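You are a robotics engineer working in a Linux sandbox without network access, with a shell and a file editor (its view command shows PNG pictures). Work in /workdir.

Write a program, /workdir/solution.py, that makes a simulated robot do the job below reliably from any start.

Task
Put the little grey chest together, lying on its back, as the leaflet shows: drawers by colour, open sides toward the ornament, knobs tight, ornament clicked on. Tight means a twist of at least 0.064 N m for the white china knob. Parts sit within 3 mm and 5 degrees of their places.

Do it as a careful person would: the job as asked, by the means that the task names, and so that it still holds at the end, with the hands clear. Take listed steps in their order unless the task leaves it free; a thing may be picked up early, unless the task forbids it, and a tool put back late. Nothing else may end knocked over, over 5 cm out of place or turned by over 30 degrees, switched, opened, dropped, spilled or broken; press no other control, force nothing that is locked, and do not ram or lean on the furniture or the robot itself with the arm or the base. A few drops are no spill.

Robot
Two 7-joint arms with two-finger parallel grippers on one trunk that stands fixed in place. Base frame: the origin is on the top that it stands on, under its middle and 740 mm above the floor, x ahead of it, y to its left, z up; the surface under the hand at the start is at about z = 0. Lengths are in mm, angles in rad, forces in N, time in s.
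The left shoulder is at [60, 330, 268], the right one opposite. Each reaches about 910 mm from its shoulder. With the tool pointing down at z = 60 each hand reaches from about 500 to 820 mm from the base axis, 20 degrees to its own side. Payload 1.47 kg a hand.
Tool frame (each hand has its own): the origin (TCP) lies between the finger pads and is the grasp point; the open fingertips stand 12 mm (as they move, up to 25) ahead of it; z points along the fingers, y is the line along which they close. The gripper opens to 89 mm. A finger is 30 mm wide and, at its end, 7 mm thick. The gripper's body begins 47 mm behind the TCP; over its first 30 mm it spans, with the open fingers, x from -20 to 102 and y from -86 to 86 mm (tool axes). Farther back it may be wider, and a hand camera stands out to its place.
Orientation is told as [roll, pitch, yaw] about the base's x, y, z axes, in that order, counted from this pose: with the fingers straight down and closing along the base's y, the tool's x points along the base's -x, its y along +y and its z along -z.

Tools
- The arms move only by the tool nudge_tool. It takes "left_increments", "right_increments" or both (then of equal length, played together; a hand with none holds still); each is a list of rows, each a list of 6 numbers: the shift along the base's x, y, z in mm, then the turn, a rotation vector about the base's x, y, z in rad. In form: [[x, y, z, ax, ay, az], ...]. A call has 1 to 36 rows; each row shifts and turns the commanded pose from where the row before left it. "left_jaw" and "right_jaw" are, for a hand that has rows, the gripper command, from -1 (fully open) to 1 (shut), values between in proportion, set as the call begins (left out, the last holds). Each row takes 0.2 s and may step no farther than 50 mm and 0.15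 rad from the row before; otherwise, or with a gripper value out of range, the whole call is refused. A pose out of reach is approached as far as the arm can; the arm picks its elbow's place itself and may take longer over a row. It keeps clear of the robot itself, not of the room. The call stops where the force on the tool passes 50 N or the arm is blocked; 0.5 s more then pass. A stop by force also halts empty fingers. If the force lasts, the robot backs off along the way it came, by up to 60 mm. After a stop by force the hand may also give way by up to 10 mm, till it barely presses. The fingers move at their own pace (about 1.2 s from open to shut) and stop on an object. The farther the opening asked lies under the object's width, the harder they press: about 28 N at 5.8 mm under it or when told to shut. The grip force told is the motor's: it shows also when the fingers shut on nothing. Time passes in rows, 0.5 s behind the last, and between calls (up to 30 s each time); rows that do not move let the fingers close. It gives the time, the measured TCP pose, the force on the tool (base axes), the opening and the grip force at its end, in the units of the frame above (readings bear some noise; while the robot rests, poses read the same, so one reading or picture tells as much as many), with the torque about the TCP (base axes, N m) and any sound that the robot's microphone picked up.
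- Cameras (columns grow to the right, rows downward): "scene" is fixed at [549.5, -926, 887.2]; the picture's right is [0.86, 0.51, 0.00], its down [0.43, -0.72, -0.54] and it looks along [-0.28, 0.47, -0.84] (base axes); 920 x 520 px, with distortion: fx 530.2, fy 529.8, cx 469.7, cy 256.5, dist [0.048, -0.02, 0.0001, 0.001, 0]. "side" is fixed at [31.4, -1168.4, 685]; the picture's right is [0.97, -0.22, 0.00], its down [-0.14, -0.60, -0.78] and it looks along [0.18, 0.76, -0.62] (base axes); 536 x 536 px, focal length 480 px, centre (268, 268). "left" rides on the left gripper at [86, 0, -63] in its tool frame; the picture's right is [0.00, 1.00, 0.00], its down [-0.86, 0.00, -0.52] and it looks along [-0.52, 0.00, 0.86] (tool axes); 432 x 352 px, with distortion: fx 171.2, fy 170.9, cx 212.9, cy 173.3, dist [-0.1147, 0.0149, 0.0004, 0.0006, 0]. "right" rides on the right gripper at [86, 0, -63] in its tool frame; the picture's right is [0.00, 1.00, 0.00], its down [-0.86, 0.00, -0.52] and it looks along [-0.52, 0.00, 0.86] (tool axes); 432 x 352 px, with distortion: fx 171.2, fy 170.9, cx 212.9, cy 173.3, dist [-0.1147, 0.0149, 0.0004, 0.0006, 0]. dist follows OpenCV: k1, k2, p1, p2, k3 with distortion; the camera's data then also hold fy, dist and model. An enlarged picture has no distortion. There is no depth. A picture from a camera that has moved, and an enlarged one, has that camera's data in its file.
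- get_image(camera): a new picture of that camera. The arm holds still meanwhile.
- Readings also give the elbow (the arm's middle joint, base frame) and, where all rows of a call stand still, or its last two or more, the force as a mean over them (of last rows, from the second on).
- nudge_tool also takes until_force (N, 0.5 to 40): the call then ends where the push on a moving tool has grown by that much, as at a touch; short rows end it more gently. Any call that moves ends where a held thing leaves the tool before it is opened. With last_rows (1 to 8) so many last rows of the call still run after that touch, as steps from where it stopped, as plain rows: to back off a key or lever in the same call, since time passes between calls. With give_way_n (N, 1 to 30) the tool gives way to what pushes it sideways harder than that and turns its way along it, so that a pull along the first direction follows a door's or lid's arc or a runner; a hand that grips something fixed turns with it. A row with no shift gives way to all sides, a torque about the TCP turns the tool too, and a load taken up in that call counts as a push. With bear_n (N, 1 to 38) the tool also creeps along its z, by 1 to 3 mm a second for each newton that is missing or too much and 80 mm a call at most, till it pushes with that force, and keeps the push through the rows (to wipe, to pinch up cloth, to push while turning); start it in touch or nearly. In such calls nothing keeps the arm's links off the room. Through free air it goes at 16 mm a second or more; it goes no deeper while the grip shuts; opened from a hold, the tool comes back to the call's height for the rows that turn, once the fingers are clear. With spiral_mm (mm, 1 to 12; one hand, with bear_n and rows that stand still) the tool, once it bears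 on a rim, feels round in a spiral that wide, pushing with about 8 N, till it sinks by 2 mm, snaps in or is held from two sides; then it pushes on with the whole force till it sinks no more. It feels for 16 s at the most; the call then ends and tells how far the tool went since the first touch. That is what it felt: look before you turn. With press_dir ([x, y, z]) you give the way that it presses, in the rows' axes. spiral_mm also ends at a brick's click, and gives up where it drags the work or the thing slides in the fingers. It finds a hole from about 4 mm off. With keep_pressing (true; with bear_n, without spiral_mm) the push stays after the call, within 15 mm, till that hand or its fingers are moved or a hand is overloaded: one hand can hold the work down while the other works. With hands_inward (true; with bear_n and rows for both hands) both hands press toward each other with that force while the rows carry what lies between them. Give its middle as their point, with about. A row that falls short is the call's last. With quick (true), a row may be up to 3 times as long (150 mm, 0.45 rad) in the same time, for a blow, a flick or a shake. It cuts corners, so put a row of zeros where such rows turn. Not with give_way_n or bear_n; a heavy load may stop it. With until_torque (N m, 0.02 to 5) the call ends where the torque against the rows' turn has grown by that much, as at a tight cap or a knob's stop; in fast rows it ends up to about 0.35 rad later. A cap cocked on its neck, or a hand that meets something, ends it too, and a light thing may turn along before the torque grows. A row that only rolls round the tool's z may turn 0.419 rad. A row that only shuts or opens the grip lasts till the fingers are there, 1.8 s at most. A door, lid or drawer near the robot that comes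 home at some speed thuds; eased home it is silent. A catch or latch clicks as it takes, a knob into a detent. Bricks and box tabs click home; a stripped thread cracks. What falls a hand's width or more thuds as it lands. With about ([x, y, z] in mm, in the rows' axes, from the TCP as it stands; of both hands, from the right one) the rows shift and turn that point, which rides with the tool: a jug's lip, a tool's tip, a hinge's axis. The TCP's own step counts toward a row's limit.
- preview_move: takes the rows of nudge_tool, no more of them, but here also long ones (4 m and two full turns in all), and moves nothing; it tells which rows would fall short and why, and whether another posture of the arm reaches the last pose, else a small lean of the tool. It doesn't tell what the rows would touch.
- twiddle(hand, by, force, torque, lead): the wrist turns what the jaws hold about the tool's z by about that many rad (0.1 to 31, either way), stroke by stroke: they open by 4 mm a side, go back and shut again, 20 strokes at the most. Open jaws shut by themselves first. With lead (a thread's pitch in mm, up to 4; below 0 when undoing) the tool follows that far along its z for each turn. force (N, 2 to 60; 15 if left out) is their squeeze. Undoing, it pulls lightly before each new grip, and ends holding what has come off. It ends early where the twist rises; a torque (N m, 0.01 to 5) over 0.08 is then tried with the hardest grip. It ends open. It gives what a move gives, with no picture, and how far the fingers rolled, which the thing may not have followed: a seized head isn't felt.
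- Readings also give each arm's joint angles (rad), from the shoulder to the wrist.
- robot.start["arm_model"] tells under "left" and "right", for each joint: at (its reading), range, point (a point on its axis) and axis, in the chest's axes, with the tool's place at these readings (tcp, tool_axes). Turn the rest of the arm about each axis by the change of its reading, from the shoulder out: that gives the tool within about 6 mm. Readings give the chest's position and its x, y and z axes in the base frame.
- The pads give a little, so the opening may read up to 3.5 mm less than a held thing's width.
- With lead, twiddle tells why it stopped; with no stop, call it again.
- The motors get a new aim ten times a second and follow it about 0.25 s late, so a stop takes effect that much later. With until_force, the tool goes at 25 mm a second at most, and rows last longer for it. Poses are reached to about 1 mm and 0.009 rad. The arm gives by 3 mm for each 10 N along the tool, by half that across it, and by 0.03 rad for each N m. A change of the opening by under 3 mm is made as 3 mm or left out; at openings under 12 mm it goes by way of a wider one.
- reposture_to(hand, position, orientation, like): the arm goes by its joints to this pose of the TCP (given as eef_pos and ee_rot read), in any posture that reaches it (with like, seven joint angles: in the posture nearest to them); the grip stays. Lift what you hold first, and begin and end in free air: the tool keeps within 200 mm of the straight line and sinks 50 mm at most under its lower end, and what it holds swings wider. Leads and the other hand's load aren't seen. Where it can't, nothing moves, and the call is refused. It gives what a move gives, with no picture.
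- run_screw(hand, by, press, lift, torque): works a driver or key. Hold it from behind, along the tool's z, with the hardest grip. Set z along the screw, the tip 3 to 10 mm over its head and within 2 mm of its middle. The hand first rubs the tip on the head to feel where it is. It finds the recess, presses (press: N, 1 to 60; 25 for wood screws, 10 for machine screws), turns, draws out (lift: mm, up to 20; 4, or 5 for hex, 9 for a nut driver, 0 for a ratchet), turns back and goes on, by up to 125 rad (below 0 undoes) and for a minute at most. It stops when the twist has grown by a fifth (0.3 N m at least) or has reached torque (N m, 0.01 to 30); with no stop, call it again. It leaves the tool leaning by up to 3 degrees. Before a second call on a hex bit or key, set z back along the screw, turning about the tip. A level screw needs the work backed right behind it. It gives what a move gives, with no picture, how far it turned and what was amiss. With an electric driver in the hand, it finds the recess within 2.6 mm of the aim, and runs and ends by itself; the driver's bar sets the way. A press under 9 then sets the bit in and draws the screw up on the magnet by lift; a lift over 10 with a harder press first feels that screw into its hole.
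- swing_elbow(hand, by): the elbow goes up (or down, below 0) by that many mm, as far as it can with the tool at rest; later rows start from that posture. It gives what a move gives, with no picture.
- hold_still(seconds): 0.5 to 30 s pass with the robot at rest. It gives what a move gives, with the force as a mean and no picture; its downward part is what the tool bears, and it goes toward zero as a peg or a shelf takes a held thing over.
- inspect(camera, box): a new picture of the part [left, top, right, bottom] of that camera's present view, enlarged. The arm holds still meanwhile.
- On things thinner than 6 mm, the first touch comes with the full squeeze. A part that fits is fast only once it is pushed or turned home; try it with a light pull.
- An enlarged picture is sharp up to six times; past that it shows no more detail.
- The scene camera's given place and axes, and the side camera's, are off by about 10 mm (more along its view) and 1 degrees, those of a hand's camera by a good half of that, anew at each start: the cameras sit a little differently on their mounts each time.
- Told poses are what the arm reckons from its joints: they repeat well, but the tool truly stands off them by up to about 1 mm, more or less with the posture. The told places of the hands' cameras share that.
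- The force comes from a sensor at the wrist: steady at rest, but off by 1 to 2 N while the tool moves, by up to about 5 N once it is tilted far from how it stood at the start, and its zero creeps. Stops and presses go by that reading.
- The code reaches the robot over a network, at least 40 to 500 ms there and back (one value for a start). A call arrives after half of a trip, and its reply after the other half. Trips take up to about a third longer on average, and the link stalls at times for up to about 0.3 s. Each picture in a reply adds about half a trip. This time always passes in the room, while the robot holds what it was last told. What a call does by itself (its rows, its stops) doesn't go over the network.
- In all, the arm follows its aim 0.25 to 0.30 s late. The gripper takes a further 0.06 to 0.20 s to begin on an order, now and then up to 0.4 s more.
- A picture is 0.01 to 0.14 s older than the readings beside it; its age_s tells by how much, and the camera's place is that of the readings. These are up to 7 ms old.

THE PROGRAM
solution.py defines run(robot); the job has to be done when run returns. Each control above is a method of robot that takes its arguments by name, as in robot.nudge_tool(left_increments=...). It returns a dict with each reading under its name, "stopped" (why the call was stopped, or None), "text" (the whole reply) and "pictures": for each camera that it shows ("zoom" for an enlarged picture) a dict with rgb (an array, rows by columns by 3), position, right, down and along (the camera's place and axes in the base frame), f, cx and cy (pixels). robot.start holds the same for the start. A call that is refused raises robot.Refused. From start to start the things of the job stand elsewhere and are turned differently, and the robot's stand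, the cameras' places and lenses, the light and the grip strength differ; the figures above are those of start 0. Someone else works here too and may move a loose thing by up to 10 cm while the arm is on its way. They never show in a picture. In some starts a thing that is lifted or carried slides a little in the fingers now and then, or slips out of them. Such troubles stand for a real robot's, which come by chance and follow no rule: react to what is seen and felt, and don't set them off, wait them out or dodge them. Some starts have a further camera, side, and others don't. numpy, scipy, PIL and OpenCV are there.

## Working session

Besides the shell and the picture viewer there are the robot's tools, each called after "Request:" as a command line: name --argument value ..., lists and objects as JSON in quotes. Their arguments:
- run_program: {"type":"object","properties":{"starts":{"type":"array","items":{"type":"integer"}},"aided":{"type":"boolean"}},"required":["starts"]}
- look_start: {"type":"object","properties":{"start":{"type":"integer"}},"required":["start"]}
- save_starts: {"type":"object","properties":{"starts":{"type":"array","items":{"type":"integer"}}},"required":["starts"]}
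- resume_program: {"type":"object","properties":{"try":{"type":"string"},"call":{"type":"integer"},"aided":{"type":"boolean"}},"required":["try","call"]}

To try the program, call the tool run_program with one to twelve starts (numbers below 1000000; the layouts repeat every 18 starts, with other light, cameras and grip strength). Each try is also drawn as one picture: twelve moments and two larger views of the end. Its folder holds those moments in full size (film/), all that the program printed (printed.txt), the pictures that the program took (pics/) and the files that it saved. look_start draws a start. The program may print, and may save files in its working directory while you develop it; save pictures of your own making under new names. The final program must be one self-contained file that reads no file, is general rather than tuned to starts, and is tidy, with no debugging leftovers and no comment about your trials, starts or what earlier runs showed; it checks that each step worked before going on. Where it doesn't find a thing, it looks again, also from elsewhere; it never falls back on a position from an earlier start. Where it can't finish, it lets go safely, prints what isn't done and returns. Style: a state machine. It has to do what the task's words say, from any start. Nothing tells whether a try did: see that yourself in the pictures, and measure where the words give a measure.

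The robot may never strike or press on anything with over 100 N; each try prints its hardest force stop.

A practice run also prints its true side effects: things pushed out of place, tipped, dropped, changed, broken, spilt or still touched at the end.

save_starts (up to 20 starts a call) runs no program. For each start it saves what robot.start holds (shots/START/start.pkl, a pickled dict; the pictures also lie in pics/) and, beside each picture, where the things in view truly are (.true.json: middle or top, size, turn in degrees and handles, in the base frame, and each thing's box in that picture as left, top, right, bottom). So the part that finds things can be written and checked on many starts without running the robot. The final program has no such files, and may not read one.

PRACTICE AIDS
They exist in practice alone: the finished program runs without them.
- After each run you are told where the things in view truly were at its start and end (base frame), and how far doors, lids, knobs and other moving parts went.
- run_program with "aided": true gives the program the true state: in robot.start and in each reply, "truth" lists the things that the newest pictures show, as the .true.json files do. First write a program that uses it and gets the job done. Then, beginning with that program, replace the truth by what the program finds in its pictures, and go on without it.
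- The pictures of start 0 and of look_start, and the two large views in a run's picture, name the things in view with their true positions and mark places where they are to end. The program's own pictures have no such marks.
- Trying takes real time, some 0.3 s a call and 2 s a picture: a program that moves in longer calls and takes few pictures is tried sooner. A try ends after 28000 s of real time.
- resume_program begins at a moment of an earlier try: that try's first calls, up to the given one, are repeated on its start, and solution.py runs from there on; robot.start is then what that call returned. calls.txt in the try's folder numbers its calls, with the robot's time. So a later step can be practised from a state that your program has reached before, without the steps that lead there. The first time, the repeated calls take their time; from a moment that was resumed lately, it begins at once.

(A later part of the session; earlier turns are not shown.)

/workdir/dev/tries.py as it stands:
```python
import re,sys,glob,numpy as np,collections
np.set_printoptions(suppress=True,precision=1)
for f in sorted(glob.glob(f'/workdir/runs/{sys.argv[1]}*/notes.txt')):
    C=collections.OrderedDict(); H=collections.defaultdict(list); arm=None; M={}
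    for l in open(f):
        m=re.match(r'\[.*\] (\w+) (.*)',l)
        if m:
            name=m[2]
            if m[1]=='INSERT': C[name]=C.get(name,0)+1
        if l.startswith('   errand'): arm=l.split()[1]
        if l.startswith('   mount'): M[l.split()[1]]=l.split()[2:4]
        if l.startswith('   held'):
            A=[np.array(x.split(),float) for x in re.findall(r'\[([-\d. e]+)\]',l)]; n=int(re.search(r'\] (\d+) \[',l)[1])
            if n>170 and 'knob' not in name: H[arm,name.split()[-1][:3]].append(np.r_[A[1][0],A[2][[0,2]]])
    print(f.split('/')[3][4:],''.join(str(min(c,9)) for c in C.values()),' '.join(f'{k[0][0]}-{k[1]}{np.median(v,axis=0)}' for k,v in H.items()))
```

```bash
cd /workdir && sed -n 1,280p src/60_job.py
```

```text
# ---------------------------------------------------------------- the job

# By how much the aim is shifted, in the seat's axes, at each try to enter it.
TRIES = [(0, 0), (0, 0), (0, 0.8), (0, -0.8), (0.9, 0), (-0.9, 0), (0.7, 0.7), (-0.7, -0.7), (0.7, -0.7), (-0.7, 0.7)]
# How a part may have shifted in the fingers: the slack, its swing about the pads, and by what support that has to win.
SHIFTS = [((2.1, 2.1, 0.3, 0.001, 0.002, 0.004), 0, 0), ((2.1, 2.1, 6, 0.001, 0.004, 0.004), 0, 0.05),
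          *(((6, 0.5, 6, 0.001, 0.04, 0.004), swing, 0.15 + abs(swing)) for swing in (0, -0.1, 0.1))]
TIGHT = 0.12        # N m, well over the 0.064 that is asked
THREAD = 1.0        # the pitch of the knobs' studs
SAG = 0.3           # mm by which an arm gives for each newton along the tool
PATIENCE = 20       # setbacks or detours with one part before the job is given up


class State(Enum):
    SURVEY = auto()
    NEXT = auto()
    PICK = auto()
    CARRY = auto()
    AIM = auto()
    INSERT = auto()
    TIGHTEN = auto()
    CLICK = auto()
    CHECK = auto()
    SET_ASIDE = auto()
    HAND_OVER = auto()
    RECOVER = auto()
    FIND_PART = auto()
    DRAG = auto()
    FIND_CHEST = auto()
    REROUTE = auto()
    REVISIT = auto()
    PULL_OUT = auto()
    FINISH = auto()
    STOP = auto()


class Job(Crew):
    """The state machine: each state is the method of its name and returns the next state."""

    def __init__(self, robot):
        super().__init__(robot)
        self.part = self.errand = self.arm = None
        self.seat = None        # the part's seat as last sighted from the working hand
        self.tries = 0          # to enter that seat
        self.snapped = False    # whether the part has been heard to snap in
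        self.setbacks = []      # with this part, each with the state in which it came
        self.examined = None    # the part's pose as it was last made out from all round
        self.asides = 0         # how often it has been set aside
        self.misses = 0         # how often a hand has failed to take it as it now lies

    def run(self, state=State.SURVEY):
        while state is not State.STOP:
            snapshot(self, state)  #DEV
            try:
                state = getattr(self, state.name.lower())()
            except (Setback, self.robot.Refused) as trouble:
                print(f"{state.name}: {trouble}")
                note(f"!!! {state.name}: {trouble}")  #DEV
                self.setbacks.append((state, type(trouble)))
                state = State.RECOVER
        missing = [part.name for part in self.bench.parts if not part.done]
        print("Not done: " + ", ".join(missing) if missing else "The chest is put together.")

    # ---- getting to know the bench

    def survey(self):
        """Looks over the bench, fits the cameras to the chest and finds the parts."""
        for arm in self.arms:
            x, y, _ = arm.pose[:3, 3]
            arm.move(frame((min(x, 400), y, 340), arm.pose[:3, :3]), 40)
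        for arm in sorted(self.arms, key=lambda arm: arm.side * arm.pose[1, 3]):
            self.park(arm)
        views = {arm: list(filter(None, [self.look_from(arm, pose) for pose in self.stations(arm)]))
                 for arm in self.arms}
        everything = sum(views.values(), [])
        if not self.bench.find_chest(everything):
            raise Setback("the chest is not in sight")
        nearer, farther = sorted(self.arms, key=lambda arm: norm(arm.base - self.bench.chest[:3, 3]))
        self.calibrate(nearer, views[nearer], STANDING * [1, 1, 0.3, 0.3, 0.3, 1])
        self.calibrate(farther, views[farther], np.array([0.6, 0.6, 0.5, 0.002, 0.002, 0.003]))
        self.bench.find_all(everything)
        return State.NEXT

    def calibrate(self, arm, survey_views, slack):
        """Finds how a camera truly sits on its hand, from pictures of the chest taken all round it."""
        views = list(self.look_round(arm, put(self.bench.chest, Z * RIM), (0, 1.5, 3.0, -1.5)))
        views += [view for view in survey_views if view.sees(put(self.bench.chest, CHEST.corners)).sum() >= 6]
        result = fit(views, CHEST, self.bench.chest, slack, calibrate=True)
        note("   mount", arm.name, len(views), round(result.support, 2), result.mount[:3, 3].round(2), (1e3 * turn_of(result.mount[:3, :3])).round(1), result.pose[:3, 3].round(2))  #DEV
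        if result.support < 0.6:
            raise Setback(f"the {arm.name} camera's pictures of the chest do not agree")
        arm.mount = result.mount
        self.bench.chest = slid(self.bench.chest, result.pose)
        for view in survey_views:
            view.mount = arm.mount

    def next(self):
        """Turns to the leaflet's next part."""
        self.part = next((part for part in self.bench.parts if not part.done), None)
        self.tries = self.asides = self.misses = 0
        self.snapped, self.setbacks = False, []
        return State.PICK if self.part else State.FINISH

    # ---- taking a part

    def pick(self):
        """Looks at the part from close by, closes the fingers on it and lifts it."""
        part = self.part
        if part.pose is None:
            return State.FIND_PART
        if self.misses > 1 and part.pose is self.examined and part.pose[2, 2] < 0.99:
            return State.DRAG
        errand = self.errand = self.planner.errand(part)
        arm = self.arm = errand.pick.arm
        note("   errand", arm.name, errand.pick.joints.round(2), round(errand.pick.merit), round(errand.place.merit), errand.aside is not None, part.pose[:3, 3].round())  #DEV
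        self.rise(arm)
        arm.set_opening(errand.hold.opening)
        self.come_near(errand.pick)
        planned = part.pose
        self.sight_part()
        if apart(part.pose, planned, 60) > 18:
            raise Setback(f"the {part.name} lies otherwise than it did")
        with self.following(errand.pick):
            arm.go(part.pose @ errand.grip @ frame(-Z * 32), 12, until_force=15)
            self.grasp(errand, part.pose @ errand.grip)
        self.rise(arm)
        return self.delivery()

    def delivery(self):
        """The state that follows once the part is in the fingers."""
        if self.errand.onward:
            return State.HAND_OVER
        return State.CARRY if self.errand.aside is None else State.SET_ASIDE

    def sight_part(self):
        """Measures how the part lies, from where the hand stands off from it."""
        arm, part, shape, last = self.arm, self.part, self.part.kind.shape, self.part.pose
        views, examined = [self.look(arm)], last is self.examined
        sure = examined or last[2, 2] < 0.99
        seen = self.bench.best_fit(part, views, last, STANDING * [1, 1, 0.3, 1, 1, 1], sure)
        note("   seen", round(seen.support, 2), seen.count, difference(seen.pose, last).round(3))  #DEV
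        if seen.support > 0.7:
            part.pose = seen.pose
        elif not examined and not self.bench.find(part, views, region_round(last, 190),
                                                  [shifted(last, put(last, shape.middle) * [-1, -1, 0])], {}):
            raise Lost(f"the {part.name} is not where it was")
        views += self.look_closely(arm, put(part.pose, shape.surround(14)))
        seen = Fit(part.pose)
        for slack in (NEARLY, NEARLY, FIRM):
            seen = fit(views, shape, seen.pose, slack, self.bench.things(part))
        note("   close", round(seen.support, 2), seen.count, difference(seen.pose, part.pose).round(3))  #DEV
        if seen.support < (0.5 if examined else 0.7):
            raise Lost(f"what lies there does not look like the {part.name}")
        part.pose = part.kind.nearest_twin(slid(part.pose, seen.pose), last)
        self.examined = part.pose if examined else None

    def grasp(self, errand, goal):
        """Goes the last bit to a pose and closes the fingers on the part."""
        arm, part, hold = errand.pick.arm, self.part, errand.hold
        arm.go(goal, 4, until_force=6)
        arm.set_opening(0)
        note("   grip", arm.width, (inverse(goal) @ arm.pose)[:3, 3].round(2), arm.reading("force"))  #DEV
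        if abs(arm.width - hold.width) > 3:
            width = arm.width
            arm.set_opening(hold.opening if width > 2 else 0)
            raise Missed(f"the fingers closed to {width:.0f} mm, not on the {part.name}")
        held = inverse(errand.grip)
        held = shifted(held, (put(inverse(arm.pose) @ part.pose, hold.centre) - put(held, hold.centre)) * [1, 0, 1])
        arm.load, arm.gripped, arm.taken, arm.held, self.misses = part, arm.width, held, held, 0

    def set_aside(self):
        """Puts the part down on a free spot, to be taken again."""
        arm, errand = self.arm, self.errand
        self.come_near(errand.place)
        goal = errand.aside @ inverse(arm.held)
        with self.following(errand.place):
            if arm.move(shifted(goal, 10 * Z), 6, until_force=6):
                arm.move(shifted(goal, -5 * Z), 0.7, until_force=3)
            if apart(goal, arm.pose, 0) > 16:
                raise Blocked(f"the {self.part.name} meets something before it is down")
        note("   aside", (inverse(goal) @ arm.pose)[:3, 3].round(2), arm.reading("force"), errand.aside[:3, 3].round())  #DEV
        self.part.pose, arm.load = errand.aside, None
        arm.set_opening(errand.hold.opening)
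        self.asides += 1
        return State.PICK if self.asides < PATIENCE else State.FINISH

    def hand_over(self):
        """Holds the part out between the arms, where the other hand takes it the right way round."""
        giver, part, errand = self.arm, self.part, self.errand
        taker, onward = errand.onward.pick.arm, errand.onward
        self.come_near(errand.place)
        with self.following(errand.place):
            giver.go(errand.place.goal)
            part.pose = giver.pose @ giver.held
            taker.set_opening(onward.hold.opening)
            self.come_near(onward.pick)
            giver.set_opening(0)
            taker.go(part.pose @ onward.grip @ frame(-Z * 32), 12, until_force=10)
            self.grasp(onward, part.pose @ onward.grip)
        giver.load, self.arm, self.errand = None, taker, onward
        giver.set_opening(errand.hold.opening)
        self.rise(giver)
        return self.delivery()

    # ---- putting it in

    def carry(self):
        """Brings the part over the chest and makes sure that the chest is still there."""
        self.come_near(self.errand.place)
        self.sight_chest([self.look(self.arm)], NEARLY)
        self.seat = self.bench.chest @ self.part.seat
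        return State.AIM

    def sight_chest(self, views, slack):
        """Fits the chest with what is in it to these views, and returns its pose as they show it."""
        arm, bench = self.arm, self.bench
        held = [(self.part.kind.shape, arm.pose @ arm.held)] if arm.load else []
        chest = fit(views, bench.assembly(), bench.chest, slack, held + bench.loose(self.part))
        note("   chest", round(chest.support, 2), chest.count, difference(chest.pose, bench.chest).round(3))  #DEV
        doubted_before = any(trouble is ChestLost for _, trouble in self.setbacks)
        if chest.support < (0.45 if doubted_before else 0.62):
            raise ChestLost("the chest is not where it was")
        bench.chest = slid(bench.chest, chest.pose)
        return chest.pose

    def entry_pose(self):
        """The tool's pose at which the held part meets its seat."""
        return at_entry(self.part, self.seat, self.errand.twin) @ inverse(self.arm.held)

    def aim(self):
        """Holds the part over its seat and measures both in the same pictures."""
        arm, kind = self.arm, self.part.kind
        for _ in range(3):
            known = self.measure_grip([self.look(arm)])
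            if lean_of(self.entry_pose()) > 0.3:
                raise Setback(f"the {self.part.name} has swung round in the fingers")
            arm.go(shifted(self.entry_pose(), Z * (kind.hover + 6 * (not known))), 12, until_force=10)
            views = [self.look(arm)]
            mouth = put(self.seat, kind.shape.corners) * [1, 1, 0] + Z * kind.entry
            views += self.look_closely(arm, np.vstack([put(arm.pose @ arm.held, kind.shape.surround(14)), mouth]))
            known = self.measure_grip(views)
            self.measure_seat(views)
            if known and apart(shifted(self.entry_pose(), Z * kind.hover), arm.pose, 70) < 4:
                return State.INSERT
        raise Setback(f"the {self.part.name} cannot be made out in the fingers")

    def measure_grip(self, views):
        """Finds how the part sits in the fingers, and tells whether it could be made out there."""
        arm, shape, fits = self.arm, self.part.kind.shape, []
        pads = arm.pose @ frame(Z * (fingertips_ahead(arm.width) - 6))
        for slack, swing, lead in SHIFTS[:None if len(shape.lines) else 2]:
            guess = pads @ frame(rotation=turn(Y * swing)) @ inverse(pads) @ arm.pose
            found = fit(views, shape, guess @ (arm.taken if lead < 0.1 else arm.held), np.array(slack), hinge=pads)
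            slight = fits and apart(found.pose, fits[0][1].pose, 60) < 3
            fits.append((found.support - lead * (0.2 if self.tries % 3 == 2 else 2 if slight else 1), found))
        best = max(fits, key=lambda one: one[0])[1]
        note("   held", [f[1] is best for f in fits].index(True), np.array([f[1].support for f in fits]).round(2), best.count, difference(inverse(arm.pose) @ fits[0][1].pose, arm.taken).round(3), difference(inverse(arm.pose) @ (fits[1][1] if best is fits[0][1] else best).pose, arm.taken).round(3))  #DEV
        if best.support > 0.35:
            arm.held = inverse(arm.pose) @ best.pose
        return best.support > 0.35

    def measure_seat(self, views):
        """Finds the part's seat: for a knob, the stud of its drawer."""
        arm, chest = self.arm, self.sight_chest(views, FIRM)
        seat = chest @ self.part.seat
        if self.part.kind is KNOBS:
            drawer = fit(views, DRAWER, seat @ frame(Z * (FLOOR - FRONT)), IN_CELL,
                         [(KNOB, arm.pose @ arm.held), (self.bench.assembly(), chest)])
            note("   drawer", round(drawer.support, 2), drawer.count, difference(drawer.pose @ frame(Z * 70), seat).round(3))  #DEV
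            seat[:3, 3] = put(drawer.pose, Z * (FRONT - FLOOR))
        self.seat = flat(*seat[:3, 3], yaw_of(seat))

    def insert(self):
        """Lowers the part into its seat and lets go; where it catches, it is lifted and aimed anew."""
        arm, part, kind = self.arm, self.part, self.part.kind
        entry = shifted(self.entry_pose(), self.seat[:3, :2] @ TRIES[self.tries % len(TRIES)])
        top, free_torque = entry[2, 3], arm.reading("ft_torque")
        tips = put(entry, [(x, 0, fingertips_ahead(arm.width)) for x in (-15, 15)])[:, 2].min()
```

```bash
cd /workdir && sed -n 281,530p src/60_job.py
```

```text
        way = min(tips - (self.seat[2, 3] - part.seat[2, 3]) - kind.floor, kind.entry - part.seat[2, 3] + 2)
        arm.settle(shifted(entry, 2.5 * Z), put(arm.held, kind.shape.corners[::2]), 0.5)
        note("   aimed", self.foot_error(), arm.reading("force"), arm.reading("ft_torque"))  #DEV
        arm.sink_to(top - min(way, 4), 0.6, until_force=3)
        caught = abs((arm.reading("ft_torque") - free_torque) @ entry[:3, 1]) > 0.18 or top - arm.pose[2, 3] < 2.2
        note("   first", not caught, self.foot_error(), arm.reading("force"), arm.reading("ft_torque") - free_torque, bool(arm.reply["stopped"]))  #DEV
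        if not caught or kind in (KNOBS, ORNAMENTS):
            arm.sink_to(top - way, 2 if kind.home > 4 else 1, until_force=6)
            note("   down", self.foot_error(), arm.reading("force"), arm.reading("ft_torque") - free_torque, bool(arm.reply["stopped"]))  #DEV
        if top - arm.pose[2, 3] < kind.home:
            arm.sink_to(top + kind.hover, 5)
            self.tries += 1
            if self.tries % 7 == 0:
                raise Setback(f"the {part.name} does not go in")
            return State.AIM
        if arm.pose[2, 3] < top - way - 0.7:
            arm.sink_to(top - way, 2)
        part.seated, part.pose, arm.load = True, arm.pose @ arm.held, None
        if kind is not KNOBS:
            self.let_go()
        return self.fastening()

    def let_go(self):
        self.arm.load = None
        self.arm.set_opening(self.errand.hold.width + 10)

    def foot_error(self):  #DEV
        e = inverse(at_entry(self.part, self.seat, self.errand.twin)) @ self.arm.pose @ self.arm.held  #DEV
        return np.r_[e[:3, 3], 1e3 * turn_of(e[:3, :3])].round(1)  #DEV
  #DEV
    def fastening(self):
        """The state that follows once the part has been let go in its seat."""
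        return {KNOBS: State.TIGHTEN, ORNAMENTS: State.CLICK}.get(self.part.kind, State.CHECK)

    def tighten(self):
        """Screws the knob down till the wrist feels it tight."""
        arm, slide = self.arm, self.arm.held[2, 3] - inverse(self.errand.grip)[2, 3]
        for angle in (2, 12, 12, 12, 12, 12):
            reply = arm.call("twiddle", hand=arm.name, by=angle, lead=THREAD, torque=TIGHT)
            note("   twiddle", self.foot_error(), reply.get("fingers rolled"), reply.get("strokes"), reply["stopped"])  #DEV
            if "rose to the torque" in (reply["stopped"] or ""):
                return State.CHECK
            if reply["stopped"]:
                raise Blocked(f"the screwing stopped: {reply['stopped']}")
            height = max(arm.aim[2, 3] - slide, KNOBS.floor + fingertips_ahead(0))
            arm.go(pointing_down([*self.seat[:2, 3], height], yaw_of(self.errand.place.goal)), 4, until_force=15)
            arm.held, slide = inverse(self.errand.grip), 0
        raise Setback(f"the {self.part.name} does not come tight")

    def press(self, force=None):
        """Feels how far the part's top stands above its place, then pushes on it with this force, if any."""
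        arm, part = self.arm, self.part
        x, opening = part.kind.press
        level = part.seat[2, 3] + part.kind.shape.high[2] + fingertips_ahead(opening)
        clear = max(put(part.pose, part.kind.shape.corners)[:, 2].max() + fingertips_ahead(0), level) + 6
        arm.sink_to(max(clear, arm.aim[2, 3]), 10)
        arm.go(pointing_down(put(self.seat, x * X) * [1, 1, 0] + clear * Z, yaw_of(arm.aim)), 10, until_force=15)
        arm.set_opening(opening)
        arm.sink_to(level - 6, 1.5, until_force=4)
        proud = arm.pose[2, 3] - level
        part.pose = self.seat @ flat(0, 0, max(proud, 0), self.errand.twin)
        note("   press", force, round(proud, 2), arm.reading("force"))  #DEV
        if force:
            self.snapped |= "snap" in arm.rows([np.zeros(6)] * 10, bear_n=force)["text"]
            note("   pressed", round(arm.pose[2, 3] - level, 2), arm.reading("force"), self.snapped)  #DEV
            arm.sink_to(arm.aim[2, 3] + 4 + SAG * force, 5)
        return proud

    def click(self):
        """Presses the ornament onto its pegs till it snaps."""
        for force in (33, 38):
            if not self.snapped:
                self.press(force)
        if not self.snapped:
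            raise Setback("the ornament did not click")
        return State.CHECK

    def check(self):
        """Feels whether the part's top is where it belongs, and pushes it home if it stands proud."""
        part, proud = self.part, self.press()
        if proud > 2 and part.kind is not KNOBS:
            self.press(15)
            proud = self.press()
        if proud > 2:
            raise Setback(f"the {part.name} stands {proud:.0f} mm too high")
        if proud < -4:
            part.seated = False
            raise Lost(f"the {part.name} is not in its seat")
        part.done = True
        return State.NEXT

    # ---- when something goes wrong

    def recover(self):
        """Chooses what to do about the last setback."""
        part, (state, trouble) = self.part, self.setbacks[-1]
        if state is State.FINISH:
            return State.STOP
        if len(self.setbacks) > (PATIENCE if part else 3):
            return State.FINISH
        if part is None:
            return State.SURVEY
        if issubclass(trouble, ChestLost):
            return State.FIND_CHEST
        if self.arm and self.arm.load:
            return State.REROUTE
        if part.seated:
            if trouble is not Setback:
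                self.planner.failed.append(self.errand.place)
            stuck = trouble is Setback and state is not State.PULL_OUT and not self.snapped
            return State.PULL_OUT if stuck else State.REVISIT
        if issubclass(trouble, Lost) and state in (State.AIM, State.INSERT) and part.kind is not KNOBS:
            part.seated = True      # it may have dropped into its seat
            return self.fastening()
        if trouble is Cramped:
            return State.DRAG if part.pose is self.examined else State.FIND_PART
        self.misses += state is State.PICK and issubclass(trouble, Blocked)
        return State.FIND_PART if issubclass(trouble, Lost) or state is State.DRAG else State.PICK

    def find_part(self):
        """Looks for the part round where it was last seen, then farther afield, and examines likely places."""
        part, bench, passed = self.part, self.bench, []
        last, part.pose = bench.chest if part.pose is None else part.pose, None
        for views, region in self.sweep(last):
            for _, guess in itertools.islice(bench.candidates(part, views, region, part.kind.all_rests(), {}, 0.65), 4):
                place = put(guess.pose, part.kind.shape.middle)
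                if all(norm(place - other) > 25 for other in passed):
                    passed.append(place)
                    if self.examine(guess.pose, [view for view in views if view.sees(place[None])[0]]):
                        return State.PICK
        part.pose = last
        raise Lost(f"the {part.name} is not in sight")

    def examine(self, guess, wide):
        """Adds pictures from all round a guessed pose to these, and tells whether they show the part."""
        part, close = self.part, []
        place = put(guess, part.kind.shape.middle)
        for arm in sorted(self.arms, key=lambda arm: abs(norm(arm.base - place) - 350)):
            if len(close) < 2:
                self.rise(arm)
                arm.set_opening(89)
                for view in self.look_round(arm, place, (0, 1.5, 3.0, -1.5)):
                    if view.sees(place[None])[0]:
                        wide.append(view)
                        close += self.look_closely(arm, put(guess, part.kind.shape.surround(25)))
        found = bool(wide) and self.bench.make_out(part, wide, close, guess)
        note("   examined", found, len(wide), len(close), place.round(), found and put(part.pose, part.kind.shape.middle).round(1), found and part.pose[2, :3].round(2))  #DEV
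        self.examined = part.pose
        if found:
            self.bench.follow_neighbours(part, wide + close)
        return found

    def drag(self):
        """Puts the shut fingers on a part that no hand has room to take, and draws it clear of its neighbours."""
        self.misses = 0
        reach, shift = self.planner.drag(self.part)
        note("   drag", reach.arm.name, reach.goal[:3, 3].round(), shift.round())  #DEV
        arm = self.arm = reach.arm
        self.rise(arm)
        arm.set_opening(0)
        self.come_near(reach)
        with self.following(reach):
            arm.go(reach.goal, 8, until_force=6)
        arm.sink_to(max(reach.goal[2, 3] - 45, fingertips_ahead(0) + 1), 1.5, until_force=3)
        arm.rows([np.zeros(6)] * 3 + [np.r_[shift / 16, 0, 0, 0]] * 16, bear_n=3, press_dir=[0, 0, -1])
        arm.sink_to(reach.near[2, 3], 10)
        self.part.pose = shifted(self.part.pose, shift)
        return State.FIND_PART

    def find_chest(self):
        """Looks for the chest round where it was last seen, then farther afield."""
        self.rise(self.arm)
        if not any(self.bench.find_chest(*sight) for sight in self.sweep(self.bench.chest)):
            raise ChestLost("the chest is not in sight")
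        return State.REROUTE

    def reroute(self):
        """Finds another way for the held part: on to where it was bound, or to the bench to be taken anew."""
        part, errand, planner, (state, _) = self.part, self.errand, self.planner, self.setbacks[-1]
        if not self.arm.load:
            return State.REVISIT if part.seated else State.PICK
        ways = [planner.to_other_hand if errand.onward else planner.to_seat] if errand.aside is None else []
        ways.insert(0 if state is State.INSERT or len(self.setbacks) % 3 == 0 else 1, planner.to_bench)
        self.errand = next(filter(None, (way(part, errand) for way in ways)), errand)
        return self.delivery()

    def straddle(self):
        """Feels for the part in its seat, and returns the pose in which the open fingers would have it between them."""
        arm, part = self.arm, self.part
        if self.press() < -4:
            part.seated = False
            raise Lost(f"the {part.name} is not in its seat")
        goal, arm.held = part.pose @ self.errand.grip, inverse(self.errand.grip)
        arm.sink_to(arm.pose[2, 3] + 8, 4)
        self.let_go()
        arm.go(shifted(goal, Z * (arm.aim[2, 3] - goal[2, 3])), 6, until_force=15)
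        goal[2, 3] = max(goal[2, 3], part.kind.floor + fingertips_ahead(self.errand.hold.width))
        return goal

    def revisit(self):
        """Comes back, in another posture if need be, to a part that has been let go in its seat."""
        self.let_go()
        self.errand = self.planner.to_seat(self.part, self.errand) or self.errand
        self.carry()
        if self.part.kind is KNOBS:
            self.arm.go(self.straddle(), 4, until_force=6)
        return self.fastening()

    def pull_out(self):
        """Takes a part that has not gone home out of its seat again."""
        arm, part, kind, goal = self.arm, self.part, self.part.kind, self.straddle()
        if kind is KNOBS:
            arm.go(goal, 4, until_force=6)
            for _ in range(2):
                if arm.call("twiddle", hand=arm.name, by=-22, lead=-THREAD)["stopped"]:
                    break
            goal, part.pose = arm.aim, arm.aim @ inverse(self.errand.grip)
        self.grasp(self.errand, goal)
        if not arm.sink_to(self.entry_pose()[2, 3] + kind.hover, 3, until_force=12):
            self.let_go()
            raise Setback(f"the {part.name} holds fast")
        part.seated = False
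        self.tries += 1
        return State.AIM

    def finish(self):
        """Puts down whatever is still held and takes the hands away."""
        arm, part = self.arm, self.part
        if arm and arm.load:
            with suppress(Setback, self.robot.Refused):
                self.errand = self.planner.to_bench(part, self.errand) or self.errand
                if self.errand.aside is not None:
                    self.set_aside()
        if arm and arm.load:
            arm.load = None
            arm.sink_to(0, 4, until_force=4)
        if arm and part:
            self.let_go()
            arm.sink_to(max(arm.aim[2, 3], TRAVEL), 20)
            arm.way_in = None
        for arm in self.arms:
            self.park(arm)
        return State.STOP


def run(robot):
    Job(robot).run()
```

```bash
cd /workdir && ls runs/027_start66 runs/027_start66/film && grep -n "!!!" runs/027_*/notes.txt | cut -c1-200; grep -n -B14 -A14 "chest is not where" runs/027_start69/notes.txt | cut -c1-220
```

```text
runs/027_start66:
calls.txt
film
film.png
log.jsonl
notes.txt
pics
printed.txt
snaps.pkl
solution.py

runs/027_start66/film:
00_0s.png
01_55s.png
02_96s.png
03_188s.png
04_296s.png
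05_411s.png
06_632s.png
07_867s.png
08_1141s.png
09_1501s.png
10_1768s.png
11_2103s.png
runs/027_start67/notes.txt:175:!!! PICK: the teal drawer left the fingers
runs/027_start67/notes.txt:196:!!! PICK: the teal drawer left the fingers
runs/027_start69/notes.txt:295:!!! AIM: the chest is not where it was
runs/027_start70/notes.txt:323:!!! PICK: the left arm cannot go down from this posture
runs/027_start70/notes.txt:327:!!! PICK: the left arm cannot go down from this posture
runs/027_start71/notes.txt:82:!!! PICK: the fingers closed to 0 mm, not on the green drawer
runs/027_start75/notes.txt:295:!!! PICK: the blue drawer's knob is not where it was
runs/027_start81/notes.txt:126:!!! PICK: the pink drawer left the fingers
runs/027_start81/notes.txt:142:!!! PICK: the fingers closed to 0 mm, not on the pink drawer
runs/027_start81/notes.txt:157:!!! PICK: the pink drawer left the fingers
281-   down [-0.1 -0.9 -1.8  0.1 -2.3  2. ] [-0.5  0.2  0.7] [ 0.03 -0.05  0.01] True
282-[1348s n517 c515 r1375] AIM purple drawer's knob
283-   held 1 [0.71 0.83] 40 [2.478 0.893 0.043 0.    0.    0.   ] [ 0.213 -0.304  2.466  0.    -0.     0.   ]
284-   held 0 [0.81 0.84] 182 [ 0.806  0.913  0.911  0.     0.    -0.   ] [-0.34   0.812  2.026  0.     0.     0.   ]
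285-   chest 0.67 634 [-0.279 -0.235  0.378  0.001  0.001 -0.001]
286-   drawer 0.31 129 [-0.182 -0.207 -0.002  0.    -0.     0.002]
287-[1350s n521 c519 r1380] INSERT purple drawer's knob
288-   aimed [ 0.3  0.1  2.5  2.2 -0.4 -5.8] [-0.3 -0.1 -0.7] [ 0.   -0.11  0.  ]
289-   first False [ 0.4 -0.2 -1.4  0.2 -0.4 -5.8] [-0.7 -0.1  0.6] [ 0.01 -0.03  0.01] True
290-   down [ 0.3 -0.4 -1.5  0.2 -1.4 -5.8] [-0.3  0.2  0.6] [ 0.01 -0.02  0.01] True
291-[1359s n526 c524 r1395] AIM purple drawer's knob
292-   held 1 [0.78 0.86] 40 [2.477 0.854 0.126 0.    0.    0.   ] [ 0.106 -0.073  2.556  0.    -0.     0.   ]
293-   held 1 [0.84 0.85] 181 [ 1.233  0.589  0.828  0.     0.    -0.   ] [-0.26   0.349  2.219  0.     0.    -0.   ]
294-   chest 0.62 641 [ 0.118  0.004  0.59   0.001 -0.001  0.002]
295:!!! AIM: the chest is not where it was
296-[1360s n530 c528 r1400] RECOVER purple drawer's knob
297-[1360s n530 c528 r1400] FIND_CHEST purple drawer's knob
298-   chest [0.58  0.362 0.357] [0.815]
299-[1382s n541 c539 r1433] REROUTE purple drawer's knob
300-[1382s n541 c539 r1433] CARRY purple drawer's knob
301-   chest 0.5 287 [0.334 0.778 0.048 0.    0.    0.002]
302-[1400s n550 c548 r1458] AIM purple drawer's knob
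303-   held 1 [0.83 0.84] 40 [ 1.867 -0.291  0.115  0.    -0.     0.   ] [-0.184 -0.446  2.406 -0.    -0.     0.   ]
304-   held 1 [0.83 0.87] 181 [1.386 0.825 0.835 0.    0.    0.   ] [ 0.177  0.701  1.964  0.    -0.     0.   ]
305-   chest 0.63 635 [ 0.139 -0.654  0.741  0.001 -0.001 -0.002]
306-   drawer 0.29 126 [ 0.95   0.718 -0.035 -0.     0.    -0.001]
307-[1404s n554 c552 r1467] INSERT purple drawer's knob
308-   aimed [-0.6  0.6  2.3  2.1  0.4 -4.6] [-3.4  0.3 -0.1] [0.02 0.07 0.01]
309-   first True [-0.4 -0.1 -2.8  0.1  3.4  1.4] [-4.2  0.2  1.4] [ 0.02  0.12 -0.02] False
```

View /workdir/runs/027_start69/film.png

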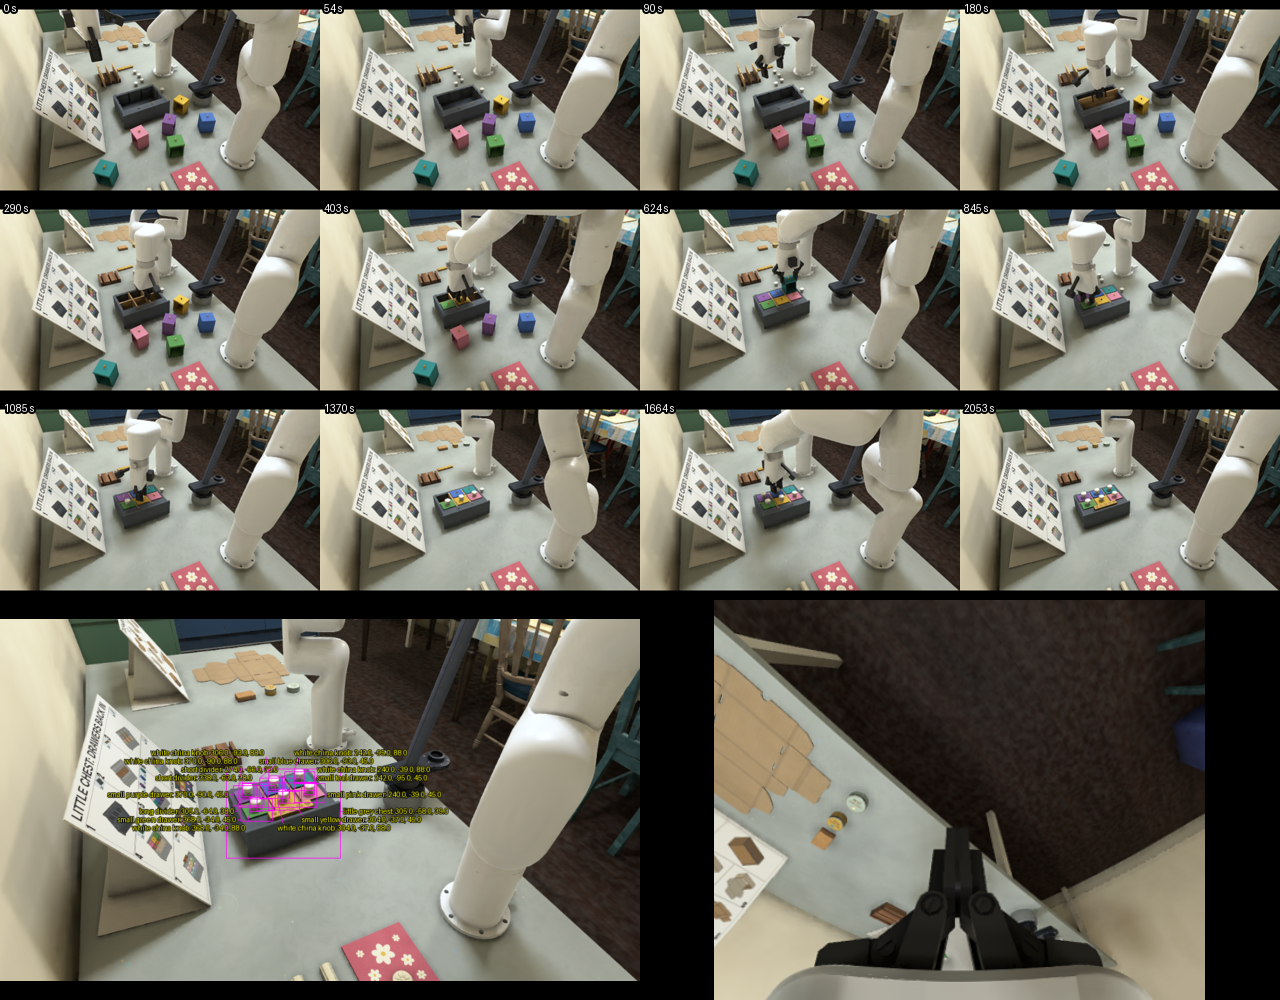

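```bash
cd /workdir && sed -n 255,325p runs/027_start69/notes.txt | cut -c1-200; echo ------; sed -n 316,345p runs/027_start70/notes.txt | cut -c1-200; python dev/tries.py 027
```

```text
   aimed [-0.6  0.5  1.7  1.6  3.2  0.5] [-0.7  0.3 -0.3] [-0.07 -0.11  0.01]
   first True [-0.3 -0.5 -3.5  1.6  3.2  0.5] [-0.6  0.3 -0.1] [-0.03  0.01  0.  ] True
   down [-0.3 -0.6 -3.5  1.6  3.2  0.5] [-0.8  0.7  0.3] [-0.03  0.01  0.01] True
[1147s n478 c476 r1158] TIGHTEN pink drawer's knob
   twiddle [   -0.1     0.7    -3.8     5.8     0.9 -1996.7] 2.007 2 None
   twiddle [    0.4     1.     -5.2    -2.7   -10.5 -2583.7] 12.008 5 None
   twiddle [   -0.2    -0.1    -6.3   -18.     -1.3 -2581.7] 12.008 5 None
   twiddle [   -0.2     0.5    -8.9   -11.7     8.2 -1480.6] 11.222 6 the twist at the wrist rose to the torque asked for
[1300s n485 c483 r1317] CHECK pink drawer's knob
   press None -0.24 [-0.6  0.1  0.6]
[1307s n489 c487 r1324] NEXT pink drawer's knob
[1307s n489 c487 r1324] PICK purple drawer's knob
   errand left [1.2  0.53 0.   1.29 0.   1.32 1.19] 28 28 False [ 262. -256.    0.]
   seen 0.9 31 [ 0.365  0.102  0.     0.     0.    -0.009]
   close 0.96 199 [-0.643 -0.39  -0.219  0.001  0.001 -0.014]
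   grip 23.8 [-0.13 -0.32  0.67] [-0.5  0.  -0.1]
[1329s n503 c501 r1346] CARRY purple drawer's knob
   chest 0.86 291 [-0.308  0.279 -0.127  0.     0.    -0.001]
[1334s n507 c505 r1352] AIM purple drawer's knob
   held 1 [0.71 0.82] 40 [2.245 1.092 0.095 0.    0.    0.   ] [-0.207  0.197  2.698  0.    -0.     0.   ]
   held 0 [0.84 0.85] 188 [ 1.004  0.442  0.914  0.     0.    -0.   ] [-0.154  0.34   2.009  0.    -0.001 -0.   ]
   chest 0.75 639 [ 0.269 -0.295  0.658  0.001  0.001 -0.001]
   drawer 0.74 130 [ 0.101 -0.03   0.03   0.     0.     0.003]
[1338s n511 c509 r1361] INSERT purple drawer's knob
   aimed [-0.2 -0.2  2.5  0.1 -0.3  2. ] [-0.4  0.  -0.3] [-0.02 -0.07  0.01]
   first False [ 0.1 -0.6 -1.8  0.1 -2.3  2. ] [-0.6 -0.1  0.6] [ 0.04 -0.05  0.01] True
   down [-0.1 -0.9 -1.8  0.1 -2.3  2. ] [-0.5  0.2  0.7] [ 0.03 -0.05  0.01] True
[1348s n517 c515 r1375] AIM purple drawer's knob
   held 1 [0.71 0.83] 40 [2.478 0.893 0.043 0.    0.    0.   ] [ 0.213 -0.304  2.466  0.    -0.     0.   ]
   held 0 [0.81 0.84] 182 [ 0.806  0.913  0.911  0.     0.    -0.   ] [-0.34   0.812  2.026  0.     0.     0.   ]
   chest 0.67 634 [-0.279 -0.235  0.378  0.001  0.001 -0.001]
   drawer 0.31 129 [-0.182 -0.207 -0.002  0.    -0.     0.002]
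[1350s n521 c519 r1380] INSERT purple drawer's knob
   aimed [ 0.3  0.1  2.5  2.2 -0.4 -5.8] [-0.3 -0.1 -0.7] [ 0.   -0.11  0.  ]
   first False [ 0.4 -0.2 -1.4  0.2 -0.4 -5.8] [-0.7 -0.1  0.6] [ 0.01 -0.03  0.01] True
   down [ 0.3 -0.4 -1.5  0.2 -1.4 -5.8] [-0.3  0.2  0.6] [ 0.01 -0.02  0.01] True
[1359s n526 c524 r1395] AIM purple drawer's knob
   held 1 [0.78 0.86] 40 [2.477 0.854 0.126 0.    0.    0.   ] [ 0.106 -0.073  2.556  0.    -0.     0.   ]
   held 1 [0.84 0.85] 181 [ 1.233  0.589  0.828  0.     0.    -0.   ] [-0.26   0.349  2.219  0.     0.    -0.   ]
   chest 0.62 641 [ 0.118  0.004  0.59   0.001 -0.001  0.002]
!!! AIM: the chest is not where it was
[1360s n530 c528 r1400] RECOVER purple drawer's knob
[1360s n530 c528 r1400] FIND_CHEST purple drawer's knob
   chest [0.58  0.362 0.357] [0.815]
[1382s n541 c539 r1433] REROUTE purple drawer's knob
[1382s n541 c539 r1433] CARRY purple drawer's knob
   chest 0.5 287 [0.334 0.778 0.048 0.    0.    0.002]
[1400s n550 c548 r1458] AIM purple drawer's knob
   held 1 [0.83 0.84] 40 [ 1.867 -0.291  0.115  0.    -0.     0.   ] [-0.184 -0.446  2.406 -0.    -0.     0.   ]
   held 1 [0.83 0.87] 181 [1.386 0.825 0.835 0.    0.    0.   ] [ 0.177  0.701  1.964  0.    -0.     0.   ]
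   chest 0.63 635 [ 0.139 -0.654  0.741  0.001 -0.001 -0.002]
   drawer 0.29 126 [ 0.95   0.718 -0.035 -0.     0.    -0.001]
[1404s n554 c552 r1467] INSERT purple drawer's knob
   aimed [-0.6  0.6  2.3  2.1  0.4 -4.6] [-3.4  0.3 -0.1] [0.02 0.07 0.01]
   first True [-0.4 -0.1 -2.8  0.1  3.4  1.4] [-4.2  0.2  1.4] [ 0.02  0.12 -0.02] False
   down [-0.5 -0.2 -2.9 -1.9  2.4  2.4] [-2.4 -1.1  0.2] [-0.03  0.09 -0.01] True
[1414s n561 c559 r1480] TIGHTEN purple drawer's knob
   twiddle [    0.9     2.2    -3.3     3.1     4.8 -1994.8] 2.007 2 None
   twiddle [   -0.5     0.6    -4.6    16.2    -7.9 -2581.8] 12.008 5 None
   twiddle [   -1.      0.8    -5.1    -1.8    -3.3 -2585.8] 12.008 5 None
   twiddle [   -2.5     0.9    -6.      8.1     6.  -1436.8] 11.205 6 the twist at the wrist rose to the torque asked for
[1568s n568 c566 r1700] CHECK purple drawer's knob
   press None -0.24 [-0.5 -0.1  0.5]
[1575s n572 c570 r1708] NEXT purple drawer's knob
[1575s n572 c570 r1709] PICK blue drawer's knob
   errand left [ 1.13  0.33  0.    1.58  0.    1.23 -0.43] 28 28 False [ 302. -185.    0.]
   seen 0.89 30 [0.489 0.33  0.    0.    0.    0.006]
   close 0.92 196 [-0.449  0.716  0.095  0.002  0.    -0.005]
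   grip 23.8 [-0.43 -0.49 -0.33] [-0.5 -0.2 -0.2]
[1596s n586 c584 r1734] CARRY blue drawer's knob
   chest 0.94 328 [-1.053  1.508  0.375  0.    -0.    -0.011]
------
   twiddle [    0.7     0.3    -7.      0.5    12.7 -2577.9] 12.008 5 None
   twiddle [    0.1     0.3    -8.2     0.5     7.  -1494.9] 11.222 6 the twist at the wrist rose to the torque asked for
[1783s n562 c560 r1844] CHECK blue drawer's knob
   press None -0.24 [-1.1 -0.7  0.8]
[1790s n566 c564 r1852] NEXT blue drawer's knob
[1790s n566 c564 r1852] PICK teal drawer's knob
   errand left [0.86 0.34 0.35 1.68 0.   0.86 2.74] -16 28 True [ 202. -314.    0.]
!!! PICK: the left arm cannot go down from this posture
[1815s n575 c573 r1893] RECOVER teal drawer's knob
[1815s n575 c573 r1893] PICK teal drawer's knob
   errand left [ 1.21  0.86 -0.    0.75  0.    1.54  1.73] -25 28 True [ 202. -314.    0.]
!!! PICK: the left arm cannot go down from this posture
[1823s n578 c576 r1907] RECOVER teal drawer's knob
[1823s n578 c576 r1907] PICK teal drawer's knob
   errand right [ 1.67 -0.86 -1.17  2.24  2.65 -1.47  1.33] -31 28 True [ 202. -314.    0.]
   seen 0.92 25 [-1.008 -0.155  0.     0.     0.    -0.001]
   close 0.97 159 [ 0.911  0.01  -0.801  0.001 -0.     0.016]
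   grip 24.0 [-0.67  0.18 -0.41] [-1.3 -0.7  0.1]
[1865s n595 c593 r1946] SET_ASIDE teal drawer's knob
   refused 3 [ 1.64 -0.81 -1.19  2.23  2.68 -1.44  1.27] [ 1.33 -0.67 -0.61  2.41  1.34 -0.33  0.61]
   refused 2 [ 1.48 -0.72 -0.89  2.32  2.03 -0.88  0.93] [ 1.33 -0.67 -0.61  2.41  1.34 -0.33  0.61]
   refused 3 [ 1.34 -0.66 -0.61  2.4   1.36 -0.33  0.6 ] [ 1.03 -0.52 -0.03  2.59  0.    0.78 -0.04]
   refused 2 [ 1.34 -0.66 -0.61  2.4   1.36 -0.33  0.6 ] [ 1.18 -0.59 -0.32  2.5   0.68  0.22  0.28]
   aside [1.24 0.53 0.61] [-1.2 -0.8  0.9] [280.  20.   0.]
[1889s n611 c605 r1967] PICK teal drawer's knob
   errand right [ 1.01 -0.19  0.    2.21  0.    1.12 -0.56] 28 28 False [280.  20.   0.]
   seen 0.92 29 [ 1.148 -0.02   0.     0.     0.    -0.005]
   close 0.93 190 [ 0.429 -0.419  0.305 -0.    -0.    -0.001]
   grip 24.0 [-0.36  0.02  0.17] [-0.9 -1.   0.2]
[1912s n625 c619 r1986] CARRY teal drawer's knob
start66 1111111111111111 r-div[ 0.6  0.4 -1. ] l-dra[ 0.3  0.3 -0.2] l-orn[ 0.4  0.7 -0.8]
start67 1111111111111114 r-div[ 0.4 -0.5 -0.8] r-dra[0.2 0.5 0.5] l-dra[0.3 0.1 0.1] r-orn[ 0.8  0.9 -0.3]
start68 1111111111111111 r-div[-0.3 -0.2 -0.8] l-div[-1.   0.8 -1.6] l-dra[0.8 0.9 0.1] r-dra[ 0.2  0.3 -0.7] l-orn[0.5 0.3 0.7]
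start69 1111111111113111 r-div[-0.   0.5 -0.9] r-dra[ 0.2  0.4 -0.3] l-dra[ 0.   0.  -0.5]
start70 1111111111111111 r-div[ 0.6  0.9 -1.1] r-dra[-0.1 -0.3 -0.2] r-orn[ 0.7  0.8 -0.4]
start71 1111111111111211 r-div[-0.1  0.5 -1. ] l-dra[-0.1 -0.1 -0.6] r-dra[ 0.7  0.8 -0.8] l-orn[-0.1  0.1 -0.7]
start73 1111111111111111 r-div[ 1.3  1.5 -1. ] l-dra[ 0.2  0.3 -0.5] r-orn[ 0.2  0.2 -0.2]
start75 1111111111111111 r-div[ 0.3  0.4 -0.9] l-dra[ 0.   0.1 -0.6] r-dra[ 2.1  2.2 -0.3] l-orn[ 0.3  0.7 -1.1]
start81 1111212111111311 r-div[ 0.   0.3 -1.2] r-dra[ 0.4  1.6 -0.1] l-dra[ 0.7  0.7 -0.3] r-orn[-1.8 -1.8  0. ]
start82 1111111111111111 r-div[-0.3  0.   0.2] l-dra[ 0.2  0.3 -0.6] r-dra[-0.5 -0.5 -0.7]
```

```bash
cd /workdir && cat dev/build.py; cat dev/p_stress.py; cat dev/pics.py
```

```text
"""build.py dev|lib|final [extra.py ...] [RUN:call:STATE]"""
import sys,glob,pickle,base64
parts=sorted(glob.glob('/workdir/src/*.py'))
mode=sys.argv[1] if len(sys.argv)>1 else 'dev'
txt=''.join(open(p).read() for p in parts)
wrap=open('/workdir/dev/wrap.py').read()
open('/workdir/dev/lib.py','w').write(txt+wrap+'\ndef note(*a):\n    if NOTES: print(*a)\nNOTES=False\n')
for extra in sys.argv[2:]:
    if ':' in extra:
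        run,call,state=extra.split(':'); data=pickle.load(open(f'/workdir/runs/{run}/snaps.pkl','rb'))[int(call),state]
        txt+=f'\nRESUME=({call},{state!r},{base64.b64encode(data).decode()!r})\n'
    else: txt+='\n'+open(extra).read()
if mode=='dev': txt+=wrap
elif mode!='lib': txt=''.join(l for l in txt.splitlines(True) if not l.rstrip().endswith('#DEV'))
compile(txt,'solution.py','exec')
if mode!='lib': open('/workdir/solution.py','w').write(txt)
print(len(txt.splitlines()),'lines')
import random
WHICH = range(0, 9)
class StressJob(Job):
    """Drops each part once (or twice) on purpose."""
    def next(self):
        state = Job.next(self)
        if self.part is not None:
            i = self.bench.parts.index(self.part)
            if i > max(WHICH): self.part = None; return State.FINISH
            self.to_drop = (random.random() < (1 if i < 3 else 0.67)) if i in WHICH else 0
        return state
    def rise(self, arm):
        if arm.load and getattr(self, 'to_drop', 0):
            self.to_drop -= 1
            i = self.bench.parts.index(self.part)
            h = random.uniform(50, 170) if i >= 3 else random.uniform(80, 170)
            n = int(h // 14)
            arm.rows([[0, 0, 14, 0, 0, 0]] * n)
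            if i < 3:
                out = unit((arm.pose[:3, 3] - arm.base) * [1, 1, 0])
                side = np.r_[np.random.normal(0, 22, 2), 0] + out * random.uniform(0, 30)
                if random.random() < 0.6:
                    to = unit((self.bench.chest[:3, 3] * [0, 0.6, 0] + [150, 0, 0] - arm.pose[:3, 3]) * [1, 1, 0])
                    side = side + to * random.uniform(60, 130)
                arm.step(np.r_[side, 0, 0, 0], 14)
            side = (np.random.normal(0, 4, 2) if h > 110 else np.zeros(2))
            part, arm.load = arm.load, None
            arm.rows([[*side, 14, 0, 0, 0]] * 3, arm.width + 8)
            note('   DROP', self.part.name, round(h))
            arm.load = part
            arm.rows([[0] * 6] * 8, 0)
        Job.rise(self, arm)
_print = print
def print(*a, **k):
    if k or str(a[0]).startswith(('Not done', 'Trace', 'real', 'The chest')): _print(*a, **k)
def _run(robot):
    job = StressJob(robot); seed = int(abs(job.arms[0].pose[0, 3] * 1000 + job.arms[1].pose[1, 3] * 77)) % 100000; random.seed(seed); np.random.seed(seed)
    job.run()
"""pics.py RUN n0 n1 [kind]: tiles the pictures taken between two calls."""
import sys; sys.path.insert(0,'/workdir/dev')
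from util import *
run,a,b=sys.argv[1],int(sys.argv[2]),int(sys.argv[3])
es=load('/workdir/runs/'+run,lambda e:a<=e['n']<=b)
if len(sys.argv)>4: es=[e for e in es if e['kind'] in sys.argv[4].split(',')]
ims=[]
for e in es[:12]:
    im=cv2.resize(np.asarray(e['pic']['rgb']).astype(np.uint8),(400,326)); cv2.putText(im,str(e['n']),(4,20),0,.7,(255,255,0),2); ims.append(im)
while len(ims)%4: ims.append(np.zeros_like(ims[0]))
cv2.imwrite('/workdir/v/a.png',np.vstack([np.hstack(ims[i:i+4]) for i in range(0,len(ims),4)])[...,::-1]); print(len(es))
```

```bash
cd /workdir && python dev/pics.py 027_start69 505 556
```

```text
16
```

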